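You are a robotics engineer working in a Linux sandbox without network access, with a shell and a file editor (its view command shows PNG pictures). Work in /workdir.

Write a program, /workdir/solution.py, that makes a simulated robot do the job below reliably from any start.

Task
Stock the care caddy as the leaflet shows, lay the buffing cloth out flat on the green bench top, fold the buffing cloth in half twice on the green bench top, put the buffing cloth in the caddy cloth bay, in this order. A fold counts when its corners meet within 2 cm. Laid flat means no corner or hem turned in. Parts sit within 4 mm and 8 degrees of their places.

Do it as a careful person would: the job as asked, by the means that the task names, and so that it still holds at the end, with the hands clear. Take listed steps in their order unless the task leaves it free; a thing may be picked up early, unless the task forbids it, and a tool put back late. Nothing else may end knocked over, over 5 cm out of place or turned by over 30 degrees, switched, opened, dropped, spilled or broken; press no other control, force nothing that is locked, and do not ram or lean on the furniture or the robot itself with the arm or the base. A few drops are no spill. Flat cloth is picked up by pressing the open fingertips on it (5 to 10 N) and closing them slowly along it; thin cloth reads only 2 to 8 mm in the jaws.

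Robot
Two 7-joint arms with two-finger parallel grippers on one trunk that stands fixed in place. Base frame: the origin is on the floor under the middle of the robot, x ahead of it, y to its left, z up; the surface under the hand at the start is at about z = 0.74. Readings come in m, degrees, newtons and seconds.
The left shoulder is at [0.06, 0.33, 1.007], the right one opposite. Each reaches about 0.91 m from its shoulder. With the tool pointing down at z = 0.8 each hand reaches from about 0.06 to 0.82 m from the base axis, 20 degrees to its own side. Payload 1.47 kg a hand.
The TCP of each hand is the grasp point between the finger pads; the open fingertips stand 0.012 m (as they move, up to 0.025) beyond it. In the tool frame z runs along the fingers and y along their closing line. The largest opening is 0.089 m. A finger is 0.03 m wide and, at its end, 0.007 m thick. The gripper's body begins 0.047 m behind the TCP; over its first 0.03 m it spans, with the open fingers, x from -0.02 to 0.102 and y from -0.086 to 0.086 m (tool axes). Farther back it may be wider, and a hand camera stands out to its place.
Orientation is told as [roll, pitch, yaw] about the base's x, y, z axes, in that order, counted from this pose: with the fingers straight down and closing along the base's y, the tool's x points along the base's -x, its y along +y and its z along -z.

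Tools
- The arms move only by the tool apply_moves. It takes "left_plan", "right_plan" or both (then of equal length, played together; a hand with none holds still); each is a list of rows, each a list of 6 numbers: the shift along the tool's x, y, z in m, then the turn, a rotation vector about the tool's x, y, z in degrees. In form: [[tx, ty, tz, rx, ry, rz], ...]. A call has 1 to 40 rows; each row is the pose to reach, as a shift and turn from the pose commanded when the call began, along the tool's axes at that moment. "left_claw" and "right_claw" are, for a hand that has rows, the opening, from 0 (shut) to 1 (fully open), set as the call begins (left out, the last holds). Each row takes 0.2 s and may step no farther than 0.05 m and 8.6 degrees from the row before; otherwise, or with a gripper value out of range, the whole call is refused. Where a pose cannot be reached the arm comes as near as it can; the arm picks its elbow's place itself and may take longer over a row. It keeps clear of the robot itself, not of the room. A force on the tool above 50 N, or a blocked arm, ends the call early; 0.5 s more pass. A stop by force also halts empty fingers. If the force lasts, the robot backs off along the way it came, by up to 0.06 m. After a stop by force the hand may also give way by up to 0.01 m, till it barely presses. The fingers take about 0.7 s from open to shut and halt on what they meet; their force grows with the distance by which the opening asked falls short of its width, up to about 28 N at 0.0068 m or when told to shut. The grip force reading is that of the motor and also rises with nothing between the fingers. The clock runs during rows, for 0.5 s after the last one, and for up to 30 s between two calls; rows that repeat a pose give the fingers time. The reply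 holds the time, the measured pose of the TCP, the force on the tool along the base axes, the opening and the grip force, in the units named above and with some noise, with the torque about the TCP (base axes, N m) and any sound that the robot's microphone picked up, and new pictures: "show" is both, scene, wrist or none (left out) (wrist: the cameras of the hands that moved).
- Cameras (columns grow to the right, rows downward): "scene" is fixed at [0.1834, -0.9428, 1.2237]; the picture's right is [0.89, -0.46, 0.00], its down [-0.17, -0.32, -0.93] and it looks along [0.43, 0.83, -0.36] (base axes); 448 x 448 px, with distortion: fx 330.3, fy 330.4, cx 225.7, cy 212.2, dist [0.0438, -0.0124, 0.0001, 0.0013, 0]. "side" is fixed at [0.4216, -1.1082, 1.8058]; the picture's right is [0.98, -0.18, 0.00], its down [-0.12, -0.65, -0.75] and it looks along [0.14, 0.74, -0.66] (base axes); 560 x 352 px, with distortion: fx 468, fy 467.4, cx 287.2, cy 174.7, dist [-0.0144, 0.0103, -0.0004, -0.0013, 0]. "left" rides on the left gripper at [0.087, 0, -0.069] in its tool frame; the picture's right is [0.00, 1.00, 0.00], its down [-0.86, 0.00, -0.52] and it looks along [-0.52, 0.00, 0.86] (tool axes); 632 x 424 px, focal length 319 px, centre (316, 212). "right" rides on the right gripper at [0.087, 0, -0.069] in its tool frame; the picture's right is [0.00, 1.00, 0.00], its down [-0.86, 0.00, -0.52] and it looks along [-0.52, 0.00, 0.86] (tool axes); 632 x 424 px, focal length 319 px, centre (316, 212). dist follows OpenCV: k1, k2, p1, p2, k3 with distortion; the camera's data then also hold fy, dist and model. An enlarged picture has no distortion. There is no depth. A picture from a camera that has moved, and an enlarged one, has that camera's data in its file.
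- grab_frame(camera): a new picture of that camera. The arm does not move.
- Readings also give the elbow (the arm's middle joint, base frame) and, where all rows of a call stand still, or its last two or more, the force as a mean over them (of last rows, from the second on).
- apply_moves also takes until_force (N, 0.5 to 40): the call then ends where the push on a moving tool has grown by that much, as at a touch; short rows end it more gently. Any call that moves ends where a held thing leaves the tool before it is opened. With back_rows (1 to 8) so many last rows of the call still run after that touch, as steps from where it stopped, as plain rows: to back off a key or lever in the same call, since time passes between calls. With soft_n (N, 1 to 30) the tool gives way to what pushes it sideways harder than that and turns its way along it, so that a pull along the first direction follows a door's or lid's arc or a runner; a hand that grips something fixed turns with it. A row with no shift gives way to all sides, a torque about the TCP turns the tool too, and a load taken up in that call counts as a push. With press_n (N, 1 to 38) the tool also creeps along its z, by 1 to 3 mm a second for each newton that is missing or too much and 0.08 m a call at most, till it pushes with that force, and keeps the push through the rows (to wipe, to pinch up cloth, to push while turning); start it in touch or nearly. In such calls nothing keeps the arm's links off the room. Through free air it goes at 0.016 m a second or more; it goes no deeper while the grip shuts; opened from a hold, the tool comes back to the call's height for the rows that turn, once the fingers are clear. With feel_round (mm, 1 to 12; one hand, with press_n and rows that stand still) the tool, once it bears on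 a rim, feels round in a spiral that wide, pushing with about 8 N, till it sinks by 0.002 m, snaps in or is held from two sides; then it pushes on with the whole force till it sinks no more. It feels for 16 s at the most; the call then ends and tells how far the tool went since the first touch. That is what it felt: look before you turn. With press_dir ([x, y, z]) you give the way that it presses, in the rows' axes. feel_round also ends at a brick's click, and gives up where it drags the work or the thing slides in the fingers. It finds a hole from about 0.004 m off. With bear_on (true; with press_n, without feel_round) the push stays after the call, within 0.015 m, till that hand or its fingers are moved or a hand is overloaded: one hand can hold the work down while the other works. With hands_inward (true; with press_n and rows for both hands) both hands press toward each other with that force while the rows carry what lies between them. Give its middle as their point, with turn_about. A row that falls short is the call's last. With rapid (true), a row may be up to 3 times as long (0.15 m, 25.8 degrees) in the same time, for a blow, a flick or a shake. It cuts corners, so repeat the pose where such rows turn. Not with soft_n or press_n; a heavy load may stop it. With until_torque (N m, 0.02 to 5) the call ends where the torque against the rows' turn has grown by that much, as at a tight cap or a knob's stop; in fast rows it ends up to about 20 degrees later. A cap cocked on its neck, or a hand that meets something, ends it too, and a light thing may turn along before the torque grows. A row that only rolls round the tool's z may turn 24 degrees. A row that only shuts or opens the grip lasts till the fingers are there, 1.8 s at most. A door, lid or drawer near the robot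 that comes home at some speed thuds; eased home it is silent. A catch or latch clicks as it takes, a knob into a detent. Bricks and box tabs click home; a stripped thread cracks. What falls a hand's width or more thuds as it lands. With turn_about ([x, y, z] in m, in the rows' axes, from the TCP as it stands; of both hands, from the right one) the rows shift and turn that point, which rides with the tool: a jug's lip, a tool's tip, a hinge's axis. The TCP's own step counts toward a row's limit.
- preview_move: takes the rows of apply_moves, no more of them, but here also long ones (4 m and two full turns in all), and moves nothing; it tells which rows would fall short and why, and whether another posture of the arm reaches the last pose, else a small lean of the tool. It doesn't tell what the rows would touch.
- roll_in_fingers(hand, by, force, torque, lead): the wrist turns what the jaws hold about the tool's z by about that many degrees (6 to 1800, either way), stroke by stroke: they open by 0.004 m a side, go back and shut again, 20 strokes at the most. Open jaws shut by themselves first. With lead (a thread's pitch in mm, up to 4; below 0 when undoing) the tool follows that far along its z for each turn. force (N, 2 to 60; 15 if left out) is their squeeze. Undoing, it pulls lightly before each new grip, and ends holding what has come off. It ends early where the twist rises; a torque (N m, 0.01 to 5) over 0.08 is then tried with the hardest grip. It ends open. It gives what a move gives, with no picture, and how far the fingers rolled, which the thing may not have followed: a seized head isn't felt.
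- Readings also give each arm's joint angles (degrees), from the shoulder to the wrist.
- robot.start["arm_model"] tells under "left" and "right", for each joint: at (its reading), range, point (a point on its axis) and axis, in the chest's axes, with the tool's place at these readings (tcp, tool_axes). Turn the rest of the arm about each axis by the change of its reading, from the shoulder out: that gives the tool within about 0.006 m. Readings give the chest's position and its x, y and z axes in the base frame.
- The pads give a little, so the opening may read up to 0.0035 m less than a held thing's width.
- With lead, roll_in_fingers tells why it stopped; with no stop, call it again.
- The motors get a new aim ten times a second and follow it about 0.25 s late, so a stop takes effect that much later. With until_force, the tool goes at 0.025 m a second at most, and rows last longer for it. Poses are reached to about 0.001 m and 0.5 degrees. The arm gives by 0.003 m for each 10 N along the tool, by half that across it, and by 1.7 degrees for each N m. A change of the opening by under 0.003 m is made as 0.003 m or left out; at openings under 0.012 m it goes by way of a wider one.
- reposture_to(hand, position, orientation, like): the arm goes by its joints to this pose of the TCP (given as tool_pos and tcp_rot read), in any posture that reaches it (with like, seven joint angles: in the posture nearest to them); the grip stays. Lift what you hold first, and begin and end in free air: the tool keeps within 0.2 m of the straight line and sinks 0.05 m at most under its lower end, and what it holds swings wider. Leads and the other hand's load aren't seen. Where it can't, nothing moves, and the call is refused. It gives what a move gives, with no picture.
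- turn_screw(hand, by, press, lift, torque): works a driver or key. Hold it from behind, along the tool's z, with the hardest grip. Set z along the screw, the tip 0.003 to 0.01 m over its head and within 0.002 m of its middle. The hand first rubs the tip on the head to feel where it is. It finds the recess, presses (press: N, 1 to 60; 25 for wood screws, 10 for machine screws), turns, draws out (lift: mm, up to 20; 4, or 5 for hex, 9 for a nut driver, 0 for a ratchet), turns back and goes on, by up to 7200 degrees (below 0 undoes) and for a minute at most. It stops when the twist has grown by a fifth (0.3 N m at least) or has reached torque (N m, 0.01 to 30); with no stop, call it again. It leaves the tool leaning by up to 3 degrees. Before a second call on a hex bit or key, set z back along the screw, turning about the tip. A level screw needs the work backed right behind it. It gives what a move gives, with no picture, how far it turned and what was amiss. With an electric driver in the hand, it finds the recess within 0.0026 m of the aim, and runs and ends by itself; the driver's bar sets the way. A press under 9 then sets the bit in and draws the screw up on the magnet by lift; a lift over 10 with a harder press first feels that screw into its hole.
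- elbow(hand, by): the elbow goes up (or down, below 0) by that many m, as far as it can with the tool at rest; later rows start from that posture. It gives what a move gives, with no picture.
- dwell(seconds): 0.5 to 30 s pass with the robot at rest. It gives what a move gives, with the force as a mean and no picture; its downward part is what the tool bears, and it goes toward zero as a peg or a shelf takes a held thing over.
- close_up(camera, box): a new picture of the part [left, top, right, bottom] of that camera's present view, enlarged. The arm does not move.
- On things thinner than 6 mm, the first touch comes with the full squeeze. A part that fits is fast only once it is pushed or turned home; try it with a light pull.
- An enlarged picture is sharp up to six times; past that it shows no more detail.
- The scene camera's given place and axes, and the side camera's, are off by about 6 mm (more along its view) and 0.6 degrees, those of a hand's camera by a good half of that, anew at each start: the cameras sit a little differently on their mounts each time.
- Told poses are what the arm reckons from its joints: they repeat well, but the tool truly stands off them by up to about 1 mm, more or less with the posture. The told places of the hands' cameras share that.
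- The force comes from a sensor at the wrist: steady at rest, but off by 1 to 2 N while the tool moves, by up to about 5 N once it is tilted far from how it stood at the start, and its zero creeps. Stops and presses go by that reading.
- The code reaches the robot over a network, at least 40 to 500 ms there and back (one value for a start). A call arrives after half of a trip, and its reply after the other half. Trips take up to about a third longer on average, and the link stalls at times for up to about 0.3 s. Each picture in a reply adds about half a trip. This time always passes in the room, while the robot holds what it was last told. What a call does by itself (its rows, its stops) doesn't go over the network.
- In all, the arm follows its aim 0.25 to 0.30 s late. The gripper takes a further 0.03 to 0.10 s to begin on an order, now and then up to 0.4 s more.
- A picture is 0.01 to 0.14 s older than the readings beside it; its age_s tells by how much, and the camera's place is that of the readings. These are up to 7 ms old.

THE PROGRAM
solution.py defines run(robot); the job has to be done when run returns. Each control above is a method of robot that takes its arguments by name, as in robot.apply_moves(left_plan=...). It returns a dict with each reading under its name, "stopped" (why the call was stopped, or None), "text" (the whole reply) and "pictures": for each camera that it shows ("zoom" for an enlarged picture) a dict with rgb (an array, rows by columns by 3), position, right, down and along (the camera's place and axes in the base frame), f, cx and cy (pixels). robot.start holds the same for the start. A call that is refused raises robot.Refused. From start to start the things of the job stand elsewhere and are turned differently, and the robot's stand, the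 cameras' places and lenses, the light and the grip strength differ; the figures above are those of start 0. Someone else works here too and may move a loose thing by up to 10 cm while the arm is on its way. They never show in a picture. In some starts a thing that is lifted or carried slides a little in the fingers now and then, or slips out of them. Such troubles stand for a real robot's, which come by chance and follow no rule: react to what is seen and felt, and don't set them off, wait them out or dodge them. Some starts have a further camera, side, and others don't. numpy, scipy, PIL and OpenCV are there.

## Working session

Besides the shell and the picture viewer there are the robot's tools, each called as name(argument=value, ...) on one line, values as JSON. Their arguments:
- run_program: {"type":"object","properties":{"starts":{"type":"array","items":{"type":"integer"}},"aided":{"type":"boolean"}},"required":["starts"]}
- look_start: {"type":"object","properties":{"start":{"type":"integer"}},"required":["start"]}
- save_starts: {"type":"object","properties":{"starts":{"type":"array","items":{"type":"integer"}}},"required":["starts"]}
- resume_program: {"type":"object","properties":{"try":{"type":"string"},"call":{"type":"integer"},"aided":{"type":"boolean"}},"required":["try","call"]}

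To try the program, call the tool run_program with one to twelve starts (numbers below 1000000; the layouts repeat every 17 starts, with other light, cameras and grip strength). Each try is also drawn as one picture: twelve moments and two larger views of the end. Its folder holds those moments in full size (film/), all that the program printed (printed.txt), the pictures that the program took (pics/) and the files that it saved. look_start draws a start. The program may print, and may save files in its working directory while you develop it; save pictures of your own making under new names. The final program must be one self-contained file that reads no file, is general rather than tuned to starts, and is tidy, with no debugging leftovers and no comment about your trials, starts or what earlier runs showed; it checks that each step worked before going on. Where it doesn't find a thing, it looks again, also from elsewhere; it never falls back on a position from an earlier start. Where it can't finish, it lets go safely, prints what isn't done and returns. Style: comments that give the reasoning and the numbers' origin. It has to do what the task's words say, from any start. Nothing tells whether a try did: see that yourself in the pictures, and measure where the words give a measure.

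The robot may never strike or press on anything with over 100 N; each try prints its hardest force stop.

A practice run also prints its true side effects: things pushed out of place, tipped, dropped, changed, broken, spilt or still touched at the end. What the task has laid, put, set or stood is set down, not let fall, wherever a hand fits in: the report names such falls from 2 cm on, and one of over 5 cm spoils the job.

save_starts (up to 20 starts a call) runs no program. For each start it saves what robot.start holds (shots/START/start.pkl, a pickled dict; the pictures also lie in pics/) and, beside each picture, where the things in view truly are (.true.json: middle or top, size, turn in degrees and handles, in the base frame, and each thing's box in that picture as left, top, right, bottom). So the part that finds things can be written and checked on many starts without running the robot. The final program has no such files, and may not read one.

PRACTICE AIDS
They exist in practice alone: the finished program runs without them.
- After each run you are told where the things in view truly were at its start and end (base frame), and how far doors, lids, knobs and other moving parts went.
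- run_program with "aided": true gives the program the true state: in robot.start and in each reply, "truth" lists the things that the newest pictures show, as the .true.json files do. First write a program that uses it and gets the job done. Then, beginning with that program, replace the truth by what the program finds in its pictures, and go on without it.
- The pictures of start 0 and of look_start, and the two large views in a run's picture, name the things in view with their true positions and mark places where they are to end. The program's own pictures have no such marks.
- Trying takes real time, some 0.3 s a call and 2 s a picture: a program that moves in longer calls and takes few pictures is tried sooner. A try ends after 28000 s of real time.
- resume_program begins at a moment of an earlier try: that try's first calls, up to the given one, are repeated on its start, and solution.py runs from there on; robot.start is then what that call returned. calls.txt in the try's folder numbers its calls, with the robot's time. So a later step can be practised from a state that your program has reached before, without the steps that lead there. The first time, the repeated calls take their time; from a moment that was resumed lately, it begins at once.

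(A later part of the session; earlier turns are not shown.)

```bash
cd /workdir; cat dev/g_cloth.py | head -420
```

```text
# ---------------------------------------------------------------------------
# Handling the cloth
# ---------------------------------------------------------------------------
def fingertips(point, rot):
    """The hand's pose with its nearly shut fingertips at that point. When it leans,
    the tips (0.03 by 0.024 m) come lowest with one corner, so that goes there."""
    low = -np.sign(rot[2, 0]) * rot[:, 0]
    corner = at(min(0.011, 0.065 * abs(low[2])) * low, 0.014 * low[2] - 0.012 * abs(rot[2, 1]))
    return point - tip_length(0.01) * rot[:, 2] - corner, rot


class Cloth:
    """Lays the cloth flat, folds it and puts it away, with a look at it between any two moves.

    A pinch leaves a pleat in the jaws. So a hem is always carried over the rest of the cloth, which then trails
    behind the hands, and they go on when they have opened: the pleat unrolls forward, and no hem stays turned in."""

    BITE = 0.045        # the fingers are set down this far apart: a much shorter span will not buckle
    PRESS = 7.0         # N, of the 5 to 10 that the task gives
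    LIGHT = 2.5         # N: too little to drag the lower of two layers along
    PLEAT = (0.0018, 0.0039)    # the jaws read more than this on a pleat of one layer, and of two

    def __init__(self, bench):
        self.bench, self.rig = bench, bench.rig
        self.choose_place()
        self.spot = self.middle + (0.06, 0.03, 0)      # where to look for it first
        self.holding = []       # the hands that have it
        self.spent = []         # pairs of points by which it could not be taken
        self.wiped = []         # since it was last laid: where it was wiped, and its area before that
        self.folds = None       # how often it has been folded since it lay flat; None if it is in disorder

    def choose_place(self):
        """The cloth's place is on the green top between the caddy and the wall, with room for a
        finger all round. `near` is the x of its near hem and `right` the y of its right one."""
        caddy, front = self.bench.caddy, self.bench.front
        self.front = caddy.pose[0] - 0.25 if front is None else front
        self.near = max(self.front + 0.04, self.variant("near", 0.29))
        self.right = 0.05 + max(caddy.point((s * Caddy.HALF[0], Caddy.HALF[1]), 0)[1] for s in (1, -1))
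        self.middle = np.array([self.near + SIDE / 2, self.right + SIDE / 2, BENCH])

    # -- seeing -------------------------------------------------------------------
    def viewpoint(self, spot):
        """A pose of the right hand whose camera has the spot half a metre below it and
        4 degrees above its axis, which is the middle of what the fingers leave free."""
        options = itertools.product((0, 0.08, 0.16, 0.24), (20, 30, 40, 10), (0.52, 0.45), (180, 205))
        for aside, lean, height, yaw in sorted(options, key=lambda o: np.hypot(o[0], 0.008 * (o[1] - 24)) - o[2]):
            rot = attitude(yaw, lean, yaw + 180)
            eye = at(spot, BENCH + height) + height * np.tan(np.radians(lean - 27)) * heading(yaw) - (0, aside, 0)
            pose = eye - rot @ CAMERA_AT, rot
            if self.rig.fits("right", [pose]):
                return pose
        raise Failed("the right hand cannot get its camera over the cloth")

    def outline(self, view, z):
        pos, rot = self.rig.pose("left")
        hand = [pos + box_points(box, 0.05) @ rot.T for box in hand_boxes(self.rig.opening("left"))]
        mask = view.without(hand, base=self.bench.mask(view))
        pixels = Outline.paint(view, mask, view.without([self.bench.caddy.corners()], base=np.ones_like(mask)) == 0)
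        return None if pixels is None else Outline(view, pixels, mask, z)

    def look(self):
        """The cloth's outline, from above and enlarged."""
        bench, rig = self.bench, self.rig
        bench.park("left")
        for spot in (self.spot, self.middle, self.middle + (0.1, 0.15, 0), self.middle + (0, -0.25, 0)):
            for last in (False, False, True):
                z = bench.caddy.height(spot) + (0.002, 0.004, 0.008)[self.folds or 0]      # the height of its edges
                bench.travel("right", self.viewpoint(spot), grip=FULL_OPENING, hold=1)
                view = hand_view(rig, "right")
                outline = self.outline(view, z)
                if outline is None:
                    break
                if outline.whole or last or np.linalg.norm((outline.middle - spot)[:2]) < 0.02:
                    self.spot = outline.middle
                    rows, columns = np.nonzero(outline.pixels)
                    box = np.clip([columns.min() - 14, rows.min() - 14, columns.max() + 14, rows.max() + 14],
                                  0, view.rgb.shape[1::-1] * 2)
                    view = hand_view(rig, "right", rig.call("close_up", camera="right", box=box.tolist()))
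                    return self.outline(view, z) or outline
                spot = outline.middle
        raise Failed("the cloth is not to be seen")

    @staticmethod
    def neat(outline, folds):
        """Whether this is the outline of the cloth lying flat (0), or in half once or twice. A hem
        turned in makes a side short. Corners 0.02 m apart make a side of the fold 0.01 m long."""
        corners, stray = outline.quadrangle()
        sides = np.linalg.norm(corners - np.roll(corners, 1, 0), axis=1)
        sizes = SIDE * np.array([(1, 1, 1, 1), (1, 0.5, 1, 0.5), (0.5, 0.5, 0.5, 0.5)][folds])
        off = min(np.abs(sides - np.roll(sizes, shift)).max() for shift in (0, 1))
        skew = abs(np.linalg.norm(corners[0] - corners[2]) - np.linalg.norm(corners[1] - corners[3]))
        return outline.whole and stray < (0.011, 0.016, 0.016)[folds] and off < (0.01, 0.014, 0.014)[folds] and skew < 0.02

    # -- planning the hands' moves ----------------------------------------------------
    def reach(self, hand, point, yaw, opening, partner, least):
        """The pose with the fingertips at the point, leant as little as its reach and the room allow; or None. To press
        on the cloth both fingertips have to be level, so there it leans only about the closing line. With the
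        other hand close by at the heading `partner`, the wrist leans away from it, by `least` degrees at least."""
        rig, outward = self.rig, at(point - self.rig.chain[hand].shoulder, 0)
        toward = bearing(outward) + 180 * (np.linalg.norm(outward) < 0.45) if partner is None else partner
        if point[2] < self.bench.caddy.height(point) + 0.003:
            toward = yaw + 180 * (abs(wrap(toward - yaw)) > 90)
        for lean in range(least, 41, 10):
            pose = fingertips(point, attitude(yaw, lean, toward))
            q = rig.chain[hand].posture(*pose, rig.SWIVELS[hand][0])
            if q is not None and rig.slack({hand: q}, [hand]) > 0.04 and q[3] > np.radians(36) and self.clear(pose, opening):
                return pose
        return None

    def routes(self, hand, points, closing, turned=0.0, openings=(BITE, 0.02), partner=None, least=0):
        """Paths on which a hand comes down on the first point, to pinch along the heading `closing`, and then goes
        through the other points, turned by so many degrees. The openings are those at the first point and at the last.
        Its camera may face either way."""
        routes = []
        for yaw in sorted((closing + 90, closing - 90), key=lambda y: abs(wrap(y - 205))):
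            poses = []
            for i, point in enumerate([at(points[0], HOVER - 0.04)] + points):
                if not poses or poses[-1] is not None:
                    by = turned * np.clip((i - 1) / 2, 0, 1)
                    opening = openings[0] if i < 2 else openings[1] if i == len(points) else 0.01
                    poses.append(self.reach(hand, point, yaw + by, opening, None if partner is None else partner + by, least))
            if poses[-1] is not None and points[0][0] > self.front + 0.005:
                routes.append(poses)
        return sorted(routes, key=lambda poses: round(poses[1][1][2, 2], 1))       # the more upright first

    def clear(self, pose, opening):
        hand, (pos, rot) = hand_points(opening, 0.02), pose
        # `fingertips` has reckoned with the length of the shut fingers.
        pos = pos + (tip_length(0.01) - tip_length(opening)) * rot[:, 2]
        return (self.bench.clearance(hand, [(pos + 0.004 * UP, rot)]) > 0.002
                and all(block.distance(pos + hand @ rot.T).min() > 0.012 for block in self.rig.obstacles))

    def plan(self, routes):
        """Of each hand's routes, the first that go together, and the joint angles to begin them with."""
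        for order in sorted(itertools.product(*(range(len(r)) for r in routes.values())), key=sum):
            paths = {hand: routes[hand][i] for hand, i in zip(routes, order)}
            joints = self.rig.rehearse(paths)
            if joints is not None:
                return paths, joints
        return None

    # -- making them ------------------------------------------------------------------
    def press_on(self, paths, joints, bite=BITE, press=PRESS):
        """Set the open fingertips on the cloth, at the paths' second poses."""
        bench, rig = self.bench, self.rig
        hands = [hand for hand in HANDS[::-1] if hand in paths]

        def bring(order):
            for hand in order:
                for raised in (0, 0.15, 0):
                    bench.travel(hand, (paths[hand][0][0] + raised * UP, paths[hand][0][1]), grip=bite)
                    if rig.swing_elbow(hand, joints[hand]) and not raised:
                        break

        try:
            bring(hands)
        except Failed:      # the hand that came first is in the other's way
            bench.park("right")
            bring(hands[::-1])
        short = tip_length(0.01) - tip_length(bite)
        for height, options in ((0.02, {"step": 0.03}), (0.003, {"step": 0.005, "until_force": 4})):
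            rig.play({hand: [(paths[hand][1][0] + (height - short) * UP, paths[hand][1][1])] for hand in hands}, **options)
        self.holding = hands
        rig.grip(hands, bite, rows=4, press_n=press)

    def slide(self, ways, openings, press):
        """Go from the first of these openings through the others, pressing on the cloth. Each hand moves along
        its way by half of each change, so that one finger stays where it is and drags nothing along."""
        rig = self.rig
        for before, opening in zip(openings, openings[1:]):
            sink = (tip_length(before) - tip_length(opening)) * UP
            rig.play({hand: [(rig.pose(hand)[0] + abs(opening - before) / 2 * way - sink, rig.pose(hand)[1])]
                      for hand, way in ways.items()}, step=0.01, grip=opening, hold=1, anyway=True, press_n=press)

    def shut(self, layers=1, press=PRESS):
        """Pinch up the cloth. False, with the cloth smoothed down again, if a hand has fewer layers
        than that, or only the bare hem, which would slip out."""
        self.rig.grip(self.holding, 0.0, rows=5, press_n=press)
        self.debug("shut", self.holding)
        empty = [hand for hand in self.holding if not self.held(layers, [hand])]
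        if empty and press == self.LIGHT:
            for opening in (self.BITE, 0.0):
                self.rig.grip(empty, opening, rows=5, press_n=self.PRESS)
            self.debug("shut", self.holding)
        if self.held(layers):
            return True
        self.rig.grip(self.holding, self.BITE, rows=4, press_n=3)
        self.lift_off()
        return False

    def held(self, layers=1, hands=None):
        return all(self.rig.opening(hand) > self.PLEAT[layers - 1] for hand in hands or self.holding)

    def carry(self, paths, step=0.02):
        """Move the hands that hold the cloth. Where it slips from one, they go on all the same:
        every path ends with the cloth on the bench, well back from the edge."""
        for _ in range(3):
            if not self.rig.prepare(paths):
                raise Failed("the arms have no clear way with the cloth")
            stopped = self.rig.play(paths, step=step)["stopped"]
            self.debug("carried", list(paths))
            if not stopped:
                return
            if self.held():
                break
            paths = {hand: path[-2:] for hand, path in paths.items()}
        raise Failed("an arm was stopped with the cloth")

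    def unroll(self, paths):
        """Open a little, and go on to the paths' last poses: the finger that trails pushes the pleat over."""
        self.debug("laid", self.holding)
        self.rig.grip(self.holding, 0.02, rows=2)
        self.rig.play({hand: path[-1:] for hand, path in paths.items()}, step=0.01, anyway=True)
        self.lift_off()

    def lift_off(self):
        rig, hands, self.holding = self.rig, self.holding, []
        self.debug("open", hands)
        paths = {}
        for hand in hands:
            # A wrist at full stretch cannot rise; leaning the fingers outward brings it nearer.
            pos, rot = rig.pose(hand)
            lean = np.clip(np.radians(55) - rig.joints()[hand][3], 0, 0.2)
            paths[hand] = [(pos + 0.05 * UP, turn(unit(np.cross(pos - rig.chain[hand].shoulder, UP)), lean) @ rot)]
        rig.play(paths, step=0.02, anyway=True)
        self.debug("up", hands)

    def set_down(self):
        """After a move that broke off: lower what the hands still hold, and let it go."""
        rig = self.rig
        for hand in self.holding:
            pos, rot = rig.pose(hand)
            path = {hand: [fingertips(at((max(pos[0], self.near + 0.03), pos[1]), self.bench.caddy.height(pos) + 0.02), rot)]}
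            if path[hand][0][0][2] < pos[2] and rig.prepare(path):
                rig.play(path, step=0.02, until_force=8)
        if self.holding:
            rig.grip(self.holding, self.BITE, rows=2)
            self.lift_off()

    def fingertip(self, hand):
        pos, rot = self.rig.pose(hand)
        return pos + tip_length(0.01) * rot[:, 2]

    # -- laying it out flat -----------------------------------------------------------
    def pairs(self, outline):
        """Pairs of tips, one for the left hand and one for the right, the most promising first, each with how like a
        whole hem it looks. Else two far apart do: hung between them, the cloth opens and shows more corners."""
        rated, openness = [], min(outline.area / SIDE ** 2, 0.95)
        for a, b in itertools.permutations(outline.tips(), 2):
            way, length = unit(b.point - a.point), np.linalg.norm(b.point - a.point)
            if way[1] > 0.15 or length < 0.16:
                continue
            angles = np.degrees(np.arccos(np.clip([a.inward @ way, -b.inward @ way], -1, 1)))
            angles *= np.sign(cross2(way, np.array([a.inward, b.inward]))) * np.sign(cross2(way, outline.centre - a.point))
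            across = cross2(way, outline.points - a.point[:2])
            beyond = min(across.max(), -across.min())       # a hem has all of the cloth on one side
            hem = np.exp(-(max(abs(length - 0.28) - 0.02, 0) / 0.03) ** 2 - (((angles - 45) / 40) ** 2).sum() - (beyond / 0.05) ** 2)
            rating = (0.1 + a.merit) * (0.1 + b.merit) * (hem + 0.3 * (1 - openness) ** 2 * min(length / SIDE, 1) ** 3)
            tries = sum(max(np.linalg.norm(a.point - p), np.linalg.norm(b.point - q)) < 0.06 for p, q in self.spent)
            rated.append((rating * 0.4 ** tries * (1 - 0.3 * way[1]), a, b, hem))
        return [pair for _, *pair in sorted(rated, key=lambda r: -r[0])]

    def lay_points(self, pinches, way, back, travel):
        """Where the fingertips go that pinch at these points. Side by side they lift the cloth till it hangs free,
        and trail it along `way` into its place, or so far `back` of that. A `travel` as long as what hangs lands it taut."""
        left, right = pinches
        hanging = SIDE - self.BITE      # the rest is in the jaws
        start = at((self.near + back + (0 if way[0] > 0 else travel + 0.06), self.right + 0.015), BENCH + hanging + 0.028)
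        end = start + travel * way
        stages = [start, at(start + 0.005 * way, BENCH + hanging + 0.01), at(end, BENCH + max(hanging - travel, 0) + 0.035),
                  at(end, BENCH + 0.016), at(end + self.variant("on", 0.075) * way, BENCH + 0.009)]
        span = np.linalg.norm(right - left) * heading(90)
        shift = start + span / 2 - (left + right) / 2
        return {hand: [point, at(point + 0.25 * shift, BENCH + 0.12)] + [stage + side * span for stage in stages]
                for hand, point, side in zip(HANDS, pinches, (1, 0))}

    def lay_plan(self, outline, tips, askew, *course):
        """A plan for laying the cloth by these tips, or None. Pleats that run along the line between the hands let
        it hang as a plain sheet; the more they are `askew` to it, the more they turn its sides in."""
        line = bearing(tips[1].point - tips[0].point)
        # An own corner tells how its hem runs.
        twists = [(tip.merit > 0.3) * np.clip(wrap(bearing(tip.inward) - line - 45, 90), -30, 30) for tip in tips]
        closings = [line + np.copysign(90 - askew, wrap(bearing(tip.inward) - line, 180)) + twist for tip, twist in zip(tips, twists)]
        pinches = [outline.bite(tip.point, closing, self.BITE) for tip, closing in zip(tips, closings)]
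        if any(point is None for point in pinches):
            return None
        points = self.lay_points([at(point, BENCH) for point in pinches], *course)
        close = np.linalg.norm(pinches[1] - pinches[0]) < 0.215 and askew == 0      # upright, the wrists need that much
        routes = {}
        for hand, closing, twist, partner in zip(HANDS[::-1], closings[::-1], twists[::-1], (line + 180, line)):
            lean = {"partner": partner + twist, "least": 10} if close else {}
            routes[hand] = self.routes(hand, points[hand], closing, wrap(-90 - line) - twist, **lean)
            if not routes[hand]:
                return None
        return self.plan(routes)

    def lay_out(self, outline):
        """Take the cloth in both hands, draw it taut and lay it down. False if no pair of tips is in reach.
        A hem is carried over the rest. Any other pair goes away from the robot: what trails
        is most likely to come out whole, and so lies in easy reach."""
        for a, b, hem in self.pairs(outline)[:12]:
            far = hem > 0.1 and cross2(b.point - a.point, outline.centre - a.point) < 0
            for askew, (back, travel) in itertools.product((0, 45, 90), ((0, 0.25), (0, 0.22), (0.02, 0.2), (0.03, 0.16))):
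                plan = self.lay_plan(outline, (a, b), askew, heading(180 * far), back, travel)
                if plan is not None:
                    self.debug("chose", [], a.point, b.point, (a.merit, b.merit, hem), (askew / 1e3, (1 - 2 * far) / 1e3, travel, 0))
                    # Where it lies double, a light pinch may get the top layer alone, and the rest falls open.
                    press = self.LIGHT if outline.area < 0.6 * SIDE ** 2 else self.PRESS
                    self.press_on(*plan, press=press)
                    if self.shut(press=press):
                        self.stretch_and_lay(plan[0])
                    else:
                        self.spent.append((a.point, b.point))
                    return True
        return False

    def stretch_and_lay(self, paths):
        """Lift the cloth; the left hand draws it taut, as far as the wall lets it; then both lay it down."""
        rig, (pos, rot) = self.rig, paths["left"][3]
        self.spot, self.spent, self.wiped = self.middle, [], []

        def widened(by):
            return {"left": [(p + (0, by, 0), r) for p, r in paths["left"][3:]], "right": paths["right"][3:]}

        def possible(paths):
            return all(self.clear(pose, 0.02) for pose in paths["left"][-3:]) and rig.rehearse(paths, choices=3)

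        self.carry({hand: path[2:4] for hand, path in paths.items()}, step=0.03)
        most = min(1.3 * SIDE - (pos[1] - paths["right"][3][0][1]), 0.2)
        most = next((by for by in np.arange(most, 0, -0.02) if possible(widened(by))), 0.0)
        if most and self.held() and rig.prepare({"left": widened(most)["left"][:1]}):
            rig.go("left", pos + (0, most, 0), rot, step=0.005, until_force=2.0)
        self.debug("stretched", HANDS)
        # Eased by 4 mm, the hem lands straight but not under strain.
        paths = widened(max(rig.pose("left")[0][1] - pos[1] - 0.004, 0))
        self.carry({hand: path[:-2] for hand, path in paths.items()}, step=0.03)
        self.carry({hand: path[-2:-1] for hand, path in paths.items()})
        self.unroll(paths)

    def wipe(self, outline):
        """Wipe out what hems show turned in, two at once if both hands get there. One finger holds the cloth
        down; the other goes outward as the hand opens, meets the hem and pushes it over. That draws ridges
        out too. False if nothing shows but where it was wiped in vain, or if it was twice in a row."""
        vain = [places for places, area in self.wiped if outline.area < area + 0.015 * SIDE ** 2]
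        flaps = [(point, way) for point, way in outline.flaps()
                 if len(vain) < 2 and all(np.linalg.norm(point - place) > 0.05 for place in sum(vain, []))]
        options = [dict(zip(HANDS, pair)) for pair in itertools.permutations(flaps[:4], 2) if pair[0][0][1] > pair[1][0][1] + 0.17]
        options += [{hand: flap} for flap in flaps for hand in HANDS[::-1]]
        openings = (0.013, 0.033, 0.052, 0.068, 0.08, FULL_OPENING)
        for aside, strokes in itertools.product((0, 35, -35), options):
            routes = {hand: self.routes(hand, [at(point + by * heading(way + aside), BENCH) for by in (0, 0.038)], way + aside,
                                        openings=(openings[0], openings[-1])) for hand, (point, way) in strokes.items()}
            if "right" not in strokes and routes["left"]:
                self.bench.park("right")
            plan = self.plan(routes)
            if plan is not None:
                self.debug("wipe", [], *[(*point[:2], (way + aside) / 1e3) for point, way in strokes.values()])
                self.wiped.append(([point for point, _ in strokes.values()], outline.area))
                ways = {hand: heading(way + aside) for hand, (_, way) in strokes.items()}
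                # Tipped a little, the finger that holds bears more than the one that wipes.
                paths = {hand: [(pos, turn(np.cross(ways[hand], UP), np.radians(0.7)) @ rot) for pos, rot in path]
                         for hand, path in plan[0].items()}
                self.press_on(paths, plan[1], bite=openings[0], press=5)
                self.slide(ways, openings, press=5)
                self.lift_off()
                return True
        return False

    def trail(self, outline):
        """With one hand, lift the cloth by a corner and trail it across its place. Once it
        lies drawn out between two corners, the other two are somewhere at its widest."""
        self.bench.park("right")
        tips = sorted(outline.tips(), key=lambda t: -np.linalg.norm(t.point - outline.centre) - 0.05 * t.merit)
        places = [tip.point for tip in tips] + [outline.centre]
        along, across = np.linalg.svd(outline.points - outline.centre[:2], full_matrices=False)[2] @ (outline.points - outline.centre[:2]).T
        if np.ptp(along) > 1.05 * SIDE:
            places.insert(0, at(outline.points[np.argmax(np.abs(across) - 0.3 * np.abs(along))], outline.z))
        ends = [self.middle + (0, side * 0.13, 0) for side in (-1, 1)]
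        for place, closing in itertools.product(places, (90, 0, 45, 135)):
            point = outline.bite(place, closing, self.BITE)
            for hand, (start, end) in zip(HANDS, (ends, ends[::-1])) if point is not None else ():
                point[2] = self.bench.caddy.height(point)
                stages = [point, at(point, BENCH + 0.2), at(start, BENCH + 0.33), at(end, BENCH + 0.016),
                          at(end + 0.04 * unit(end - start), BENCH + 0.012)]
                plan = self.plan({hand: self.routes(hand, stages, closing, wrap(90 - closing, 180))})
                if plan is not None:
                    self.debug("trail", [], point)
                    self.press_on(*plan, press=self.LIGHT)
                    if self.shut(press=self.LIGHT):
                        self.spot, self.spent, self.wiped = self.middle, [], []
                        self.carry({hand: plan[0][hand][2:-1]}, step=0.03)
                        self.unroll(plan[0])
                    return
        raise Failed("no hand can get at the cloth")

    # -- folding and putting away -------------------------------------------------------
    def fold_first(self, outline):
        """Both hands pinch up a middle line at its ends. The halves fall together, and are trailed
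        onto the bench to make a strip that points at the bay, or as nearly so as the arms reach."""
        corners, bay = outline.quadrangle()[0], self.bench.caddy.point(Caddy.BAY, BENCH)
        middles = (corners + np.roll(corners, 1, 0)) / 2
        # The arms only go together with the left hand 15 to 135 degrees from straight ahead of the right.
        lines = sorted((sorted(middles[i::2], key=lambda p: -p @ heading(75)) for i in (0, 1)), key=lambda e: e[1][1] - e[0][1])
        for nearer, way, (left, right) in itertools.product((0, 0.04, 0.08, 0.12), (heading(180), heading(0)), lines):
            line, half = bearing(left - right), np.linalg.norm(left - right) / 2 - 0.016
            target = at((bay[0] - nearer, self.middle[1]), BENCH)
            routes = {}
            for hand, side in zip(HANDS, (1, -1)):
                point = at((left + right) / 2 + side * half * heading(line), BENCH)
                end = target + (0, side * (half - 0.002), 0) + (SIDE / 4 - self.BITE / 2) * way
                points = [point, point + 0.12 * UP, end + (SIDE / 2 + 0.01) * (UP - way),
                          end - 0.04 * way + 0.028 * UP, end + 0.01 * UP, end + 0.012 * way + 0.01 * UP]
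                routes[hand] = self.routes(hand, points, line + 90, 90 - line)
            plan = self.plan(routes)
            if plan is not None:
                self.debug("fold", [], np.array([line, bearing(way), nearer * 1e3]) / 1e3)
                self.press_on(*plan)
                if self.shut():
```

```bash
cd /workdir; sed -n 420,520p dev/g_cloth.py; cat dev/h_run.py; cat dev/x23.py; cat dev/x22.py | head -60
```

```text
                if self.shut():
                    self.folds, self.spot, self.wiped = 1, target, []
                    self.carry({hand: path[2:-1] for hand, path in plan[0].items()})
                    self.unroll(plan[0])
                return
        raise Failed("the hands cannot get at the cloth's middle line")

    def fold_again(self, outline):
        """The same with one hand, across the strip's middle. It is trailed toward the bay, so that the new fold faces that."""
        caddy, bite = self.bench.caddy, self.variant("bite2", 0.06)
        corners, way = outline.quadrangle()[0], heading(np.degrees(caddy.pose[2]) - 90)
        middles = (corners + np.roll(corners, 1, 0)) / 2
        along = unit(max(middles[0] - middles[2], middles[1] - middles[3], key=np.linalg.norm))
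        along *= np.sign(along @ way)
        point = at(corners.mean(0) + self.variant("shift2", 0.0) * along + (self.variant("side2", 0.0), 0, 0), BENCH)
        target = caddy.point(Caddy.BAY, BENCH) - (Caddy.BAY_HALF + SIDE / 4 + 0.09) * way
        end = target + (SIDE / 4 - bite / 2) * way
        points = [point, point + 0.12 * UP, end + (SIDE / 2 + 0.005) * (UP - way),
                  end - 0.04 * way + 0.035 * UP, end + 0.014 * UP, end + self.variant("on2", 0.03) * way + 0.014 * UP]
        hand, plan = self.one_hand(lambda hand: self.routes(hand, points, bearing(along), wrap(bearing(way) - bearing(along)), (bite, 0.02)))
        self.debug("fold", [], (bearing(way) / 1e3, (hand == "left") / 1e3))
        if self.gather(plan, bite):
            self.folds, self.spot, self.wiped = 2, target, []
            self.carry({hand: plan[0][hand][2:-1]})
            self.unroll(plan[0])

    def gather(self, plan, bite):
        """Pinch up all the layers that lie here. That takes a wide bite, the most force that the task gives, and time."""
        self.press_on(*plan, bite=bite, press=10)
        for opening in np.linspace(bite, 0, 5)[1:-1]:
            self.rig.grip(self.holding, opening, rows=3, press_n=10)
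        return self.shut(layers=2, press=10)

    def one_hand(self, routes):
        """The hand that stays more upright on its `routes(hand)`, and the plan for it."""
        options = [(round(path[1][1][2, 2] + path[-1][1][2, 2], 2), hand, path) for hand in HANDS[::-1] for path in routes(hand)]
        for _, hand, path in sorted(options, key=lambda o: o[0]):
            self.bench.park(OTHER[hand])
            plan = self.plan({hand: [path]})
            if plan is not None:
                return hand, plan
        raise Failed("neither hand has a clear way")

    def put_away(self, outline):
        """Draw the folded cloth over the rim into the bay, by a wide, firm pinch beside its last fold, which gets
        all four layers. Every bend shifts them on each other, so it is kept low and its hems trail all the way."""
        caddy, rig = self.bench.caddy, self.rig
        inset, bite = self.variant("take3", (0.042, 0.06))
        corners, way = outline.quadrangle()[0], heading(np.degrees(caddy.pose[2]) - 90)
        i = np.argmax((corners + np.roll(corners, 1, 0)) @ way)
        out = unit(np.cross(corners[i] - corners[i - 1], UP))
        point, bay = at((corners[i] + corners[i - 1]) / 2 - inset * out, BENCH), caddy.point(Caddy.BAY, Caddy.BAY_FLOOR)
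        rim, end = at(bay - Caddy.BAY_HALF * way, Caddy.TOP + self.variant("over", 0.018)), bay + (SIDE / 4 - inset - 0.005) * way
        points = [point, point + 0.02 * out + 0.025 * UP, rim - 0.06 * way, rim + 0.05 * way, end + 0.012 * UP, end]
        hand, plan = self.one_hand(lambda hand: self.routes(hand, points, bearing(out), wrap(bearing(way) - bearing(out)), (bite, bite + 0.01)))
        self.debug("away", [], ((hand == "left") / 1e3,))
        if self.gather(plan, bite):
            self.spot = bay
            self.carry({hand: plan[0][hand][2:-1]})
            self.debug("laid", [hand])
            # Opening under pressure, the fingers draw the pleat out flat again.
            for opening in (0.0, *np.linspace(0.025, bite + 0.01, 4)):
                rig.grip(hand, opening, rows=5, press_n=6)
            self.lift_off()

    def in_bay(self, outline):
        caddy = self.bench.caddy
        local = (np.c_[outline.points, np.zeros(len(outline.points))] - caddy.point(Caddy.BAY, 0)) @ turn(UP, caddy.pose[2])
        return np.abs(local).max() < Caddy.BAY_HALF + 0.002

    # -- the whole of it ----------------------------------------------------------------
    def stow(self):
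        """Each look decides the next move. A fold that came out untidy is opened and laid flat again."""
        areas = []      # since one hand last stirred it up
        for _ in range(self.variant("rounds", 60)):
            try:
                outline = self.look()
                folds = self.folds or 0
                self.debug("sides", [], outline)
                if self.neat(outline, folds):
                    self.folds, areas = folds, []
                    if folds == 2 and self.in_bay(outline):
                        return
                    (self.fold_first, self.fold_again, self.put_away)[folds](outline)
                elif not (outline.area > 0.72 * SIDE ** 2 / 2 ** folds and self.wipe(outline)):
                    self.folds = None
                    areas.append(outline.area / SIDE ** 2)
                    # Where two hands get nowhere, one hand stirs it up for them.
                    stuck = len(areas) > 2 and max(areas[-2:]) < min(max(areas[:-2]) + 0.05, 0.6)
                    if stuck or not self.lay_out(outline):
                        areas = []
                        self.trail(outline)
            except (Failed, self.rig.robot.Refused) as trouble:
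                print(f"With the cloth: {trouble}.")
                self.set_down()
        raise Failed("the cloth is not folded and in its bay")


# ---------------------------------------------------------------------------
# The job
# ---------------------------------------------------------------------------
def run(robot):
    bench = Bench(robot)
    try:
        bench.look_round()
        Stocker(bench).stock()
        Cloth(bench).stow()
    except (Failed, robot.Refused) as trouble:
        print(f"Not done: {trouble}.")
    for hand in HANDS:
        bench.park(hand)
SNAP=V.get('snap',()); WRIST=V.get('wrist',()); VAR.update(V)
def wr(c,tag,hands=HANDS,box=(166,160,466,360),snap=False):
    g=c.rig
    for h in hands:
        p=g.call('close_up',camera=h,box=list(box))['pictures']['zoom']; pickle.dump(dict(pic=p),open(f'w{g.n:03d}_{tag}_{h[0]}.pkl','wb'))
    t=g.truth['buffing cloth']; print(tag,np.round(np.array(t['own_corners'])*1e3).astype(int).tolist(),[g.opening(h) for h in hands],[np.round(c.fingertip(h)*1e3).tolist() for h in hands])
    if snap: _snap(c,tag)
def fold2(c,b,g):
    c.folds=1; o=show(c); (taken,bite),press=V.get("take2",(0.035,0.043)),V.get('press',5); print(V)
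    q=o.quadrangle()[0]; m=(q+np.roll(q,1,0))/2
    hem,target=sorted(max(m[0::2],m[1::2],key=lambda e:np.linalg.norm(e[0]-e[1])),key=lambda p:p[1]); way=unit(target-hem)
    start,end=at(hem+taken*way,BENCH),at(target-taken*way,BENCH); rise=0.357*np.linalg.norm(end-start)*UP
    pts=[start-bite/2*way,start+0.35*(end-start)+rise,start+0.65*(end-start)+rise,end+0.012*UP,end+(taken+0.02)*way+0.008*UP]
    h,plan=c.one_hand(lambda hand:c.routes(hand,pts,bearing(way))); P=plan[0][h]
    P[1]=(P[1][0],turn(np.cross(way,UP),np.radians(V.get('tilt',0)))@P[1][1])
    c.press_on(*plan,bite=bite,press=press); wr(c,'p',[h])
    c.slide({h:way},np.linspace(bite,0,5),press); g.grip(h,0,rows=4,press_n=press); wr(c,'shut',[h])
    for how in V.get('clear',('re','re','twist','lean')):
        if g.opening(h)<0.0075: break
        pos,rot=g.pose(h); tip=c.fingertip(h)
        R={'re':rot,'twist':turn(UP,0.35)@rot,'lean':turn(np.cross(way,UP),-0.35)@rot}[how]
        g.grip(h,0.018,rows=3,press_n=2); g.go(h,tip-tip_length(0.01)*R[:,2]+0.002*UP*(how=='lean'),R,anyway=True); g.grip(h,0,rows=5,**({} if how=='lean' else {'press_n':press})); wr(c,how,[h])
    c.carry({h:P[2:3]}); wr(c,'c',[h]); c.carry({h:P[3:-1]}); c.unroll(plan[0]); c.folds=2; c.spot=(hem+3*target)/4; show(c)
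def under(pivot,way,rot,op,lean):
    R=turn(np.cross(way,UP),np.radians(lean))@rot; y=R[:,1]*np.sign(R[:,1]@way)
    return pivot+(op/2+0.007)*y-tip_length(op)*R[:,2],R
def scoop(c,h,plan,way,bite,press):
    g=c.rig; P=plan[0][h]; rot=P[1][1]; P[1]=(P[1][0],turn(np.cross(way,UP),np.radians(V.get('tilt',2)))@rot)
    c.press_on(*plan,bite=bite,press=press); least=V.get('least',0.016)
    c.slide({h:way},np.linspace(bite,least,4),press); wr(c,'s',[h])
    op=V.get('op',0.03); anchor=at(c.fingertip(h)+least/2*way,BENCH+0.0005)
    g.play({h:[under(anchor-(op+0.007)*way,way,rot,op,8)]},grip=op,hold=1,anyway=True)
    g.play({h:[under(anchor-(op+0.007)*way,way,rot,op,V.get('lean',35)),under(anchor-V.get('short',0.018)*way,way,rot,op,V.get('lean',35))]},step=0.006,anyway=True); wr(c,'under',[h],snap=True)
    g.grip(h,0,rows=4); wr(c,'shut',[h])
def away(c,b,g):
    taken=V.get('taken',0.04); bite=taken+0.008; print(V)
    c.folds=2; o=show(c); q=o.quadrangle()[0]; m=(q+np.roll(q,1,0))/2
    i=np.argmax((m-o.centre)@heading(270)); out=unit(np.cross(q[i]-q[i-1],UP))
    s=at(m[i]-taken*out,BENCH); p=s+bite/2*out; T=b.caddy.point(Caddy.BAY,Caddy.BAY_FLOOR); held=V.get('held',0.03); L=SIDE/2-held
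    way=np.degrees(b.caddy.pose[2])+V.get('way',270); w=heading(way); e=T+(SIDE/4-held+0.005)*w
    pts=[p,at(s-0.02*out,BENCH+0.06),at(s-0.07*out,BENCH+L+0.065),at(e-(L+0.005)*w,BENCH+L+0.065),e-L*w+(L+0.015)*UP,e-0.035*w+0.05*UP,e+0.014*UP,e+0.02*w+0.014*UP]
    h,plan=c.one_hand(lambda h:c.routes(h,pts,bearing(out),wrap(way-bearing(out)))); P=plan[0][h]
    scoop(c,h,plan,-out,bite,V.get('press',5))
    for i in range(2,8):
        c.carry({h:[P[i]]})
        if i in (3,7): wr(c,f'c{i}',[h]*(i==7),snap=i==3)
    c.unroll(plan[0]); c.spot=T; o=show(c); print(c.neat(o,2),c.in_bay(o))
def iron(c,b,g):
    c.folds=2; o=show(c); print(V)
    for side,inset in V.get('strokes',((0.03,0.022),(-0.03,0.022))):
        q=o.quadrangle()[0]; m=(q+np.roll(q,1,0))/2; i=np.argmax((m-o.centre)@heading(270)); out=unit(np.cross(q[i]-q[i-1],UP))
        p=at(m[i]-inset*out+(side,0,0),Caddy.BAY_FLOOR); ops=(0.013,0.033,0.052,0.068,0.08,FULL_OPENING)
        h,plan=c.one_hand(lambda h:c.routes(h,[p,p-0.038*out],bearing(out),openings=(ops[0],ops[-1])))
        paths={h:[(pos,turn(np.cross(-out,UP),np.radians(V.get('tilt',0.7)))@rot) for pos,rot in plan[0][h]]}
        c.press_on(paths,plan[1],bite=ops[0],press=V.get('press',5)); c.slide({h:-out},ops,V.get('press',5)); wr(c,'w',[h],box=(106,100,526,380)); c.lift_off(); o=show(c)
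SNAP=V.get('snap',('shut','laid')); WRIST=V.get('wrist',('laid','open')); VAR.update(V)
def rest(c,b,g):
    c.folds=V.get('folds'); c.spot=np.array(V.get('spot',c.spot))
    try: c.stow(); print('DONE')
    except Failed: show(c)

def two(c,b,g):
    c.folds=1; c.fold_again(show(c)); c.put_away(show(c)); show(c)
def one(c,b,g):
    c.folds=2; c.put_away(show(c)); show(c)
```

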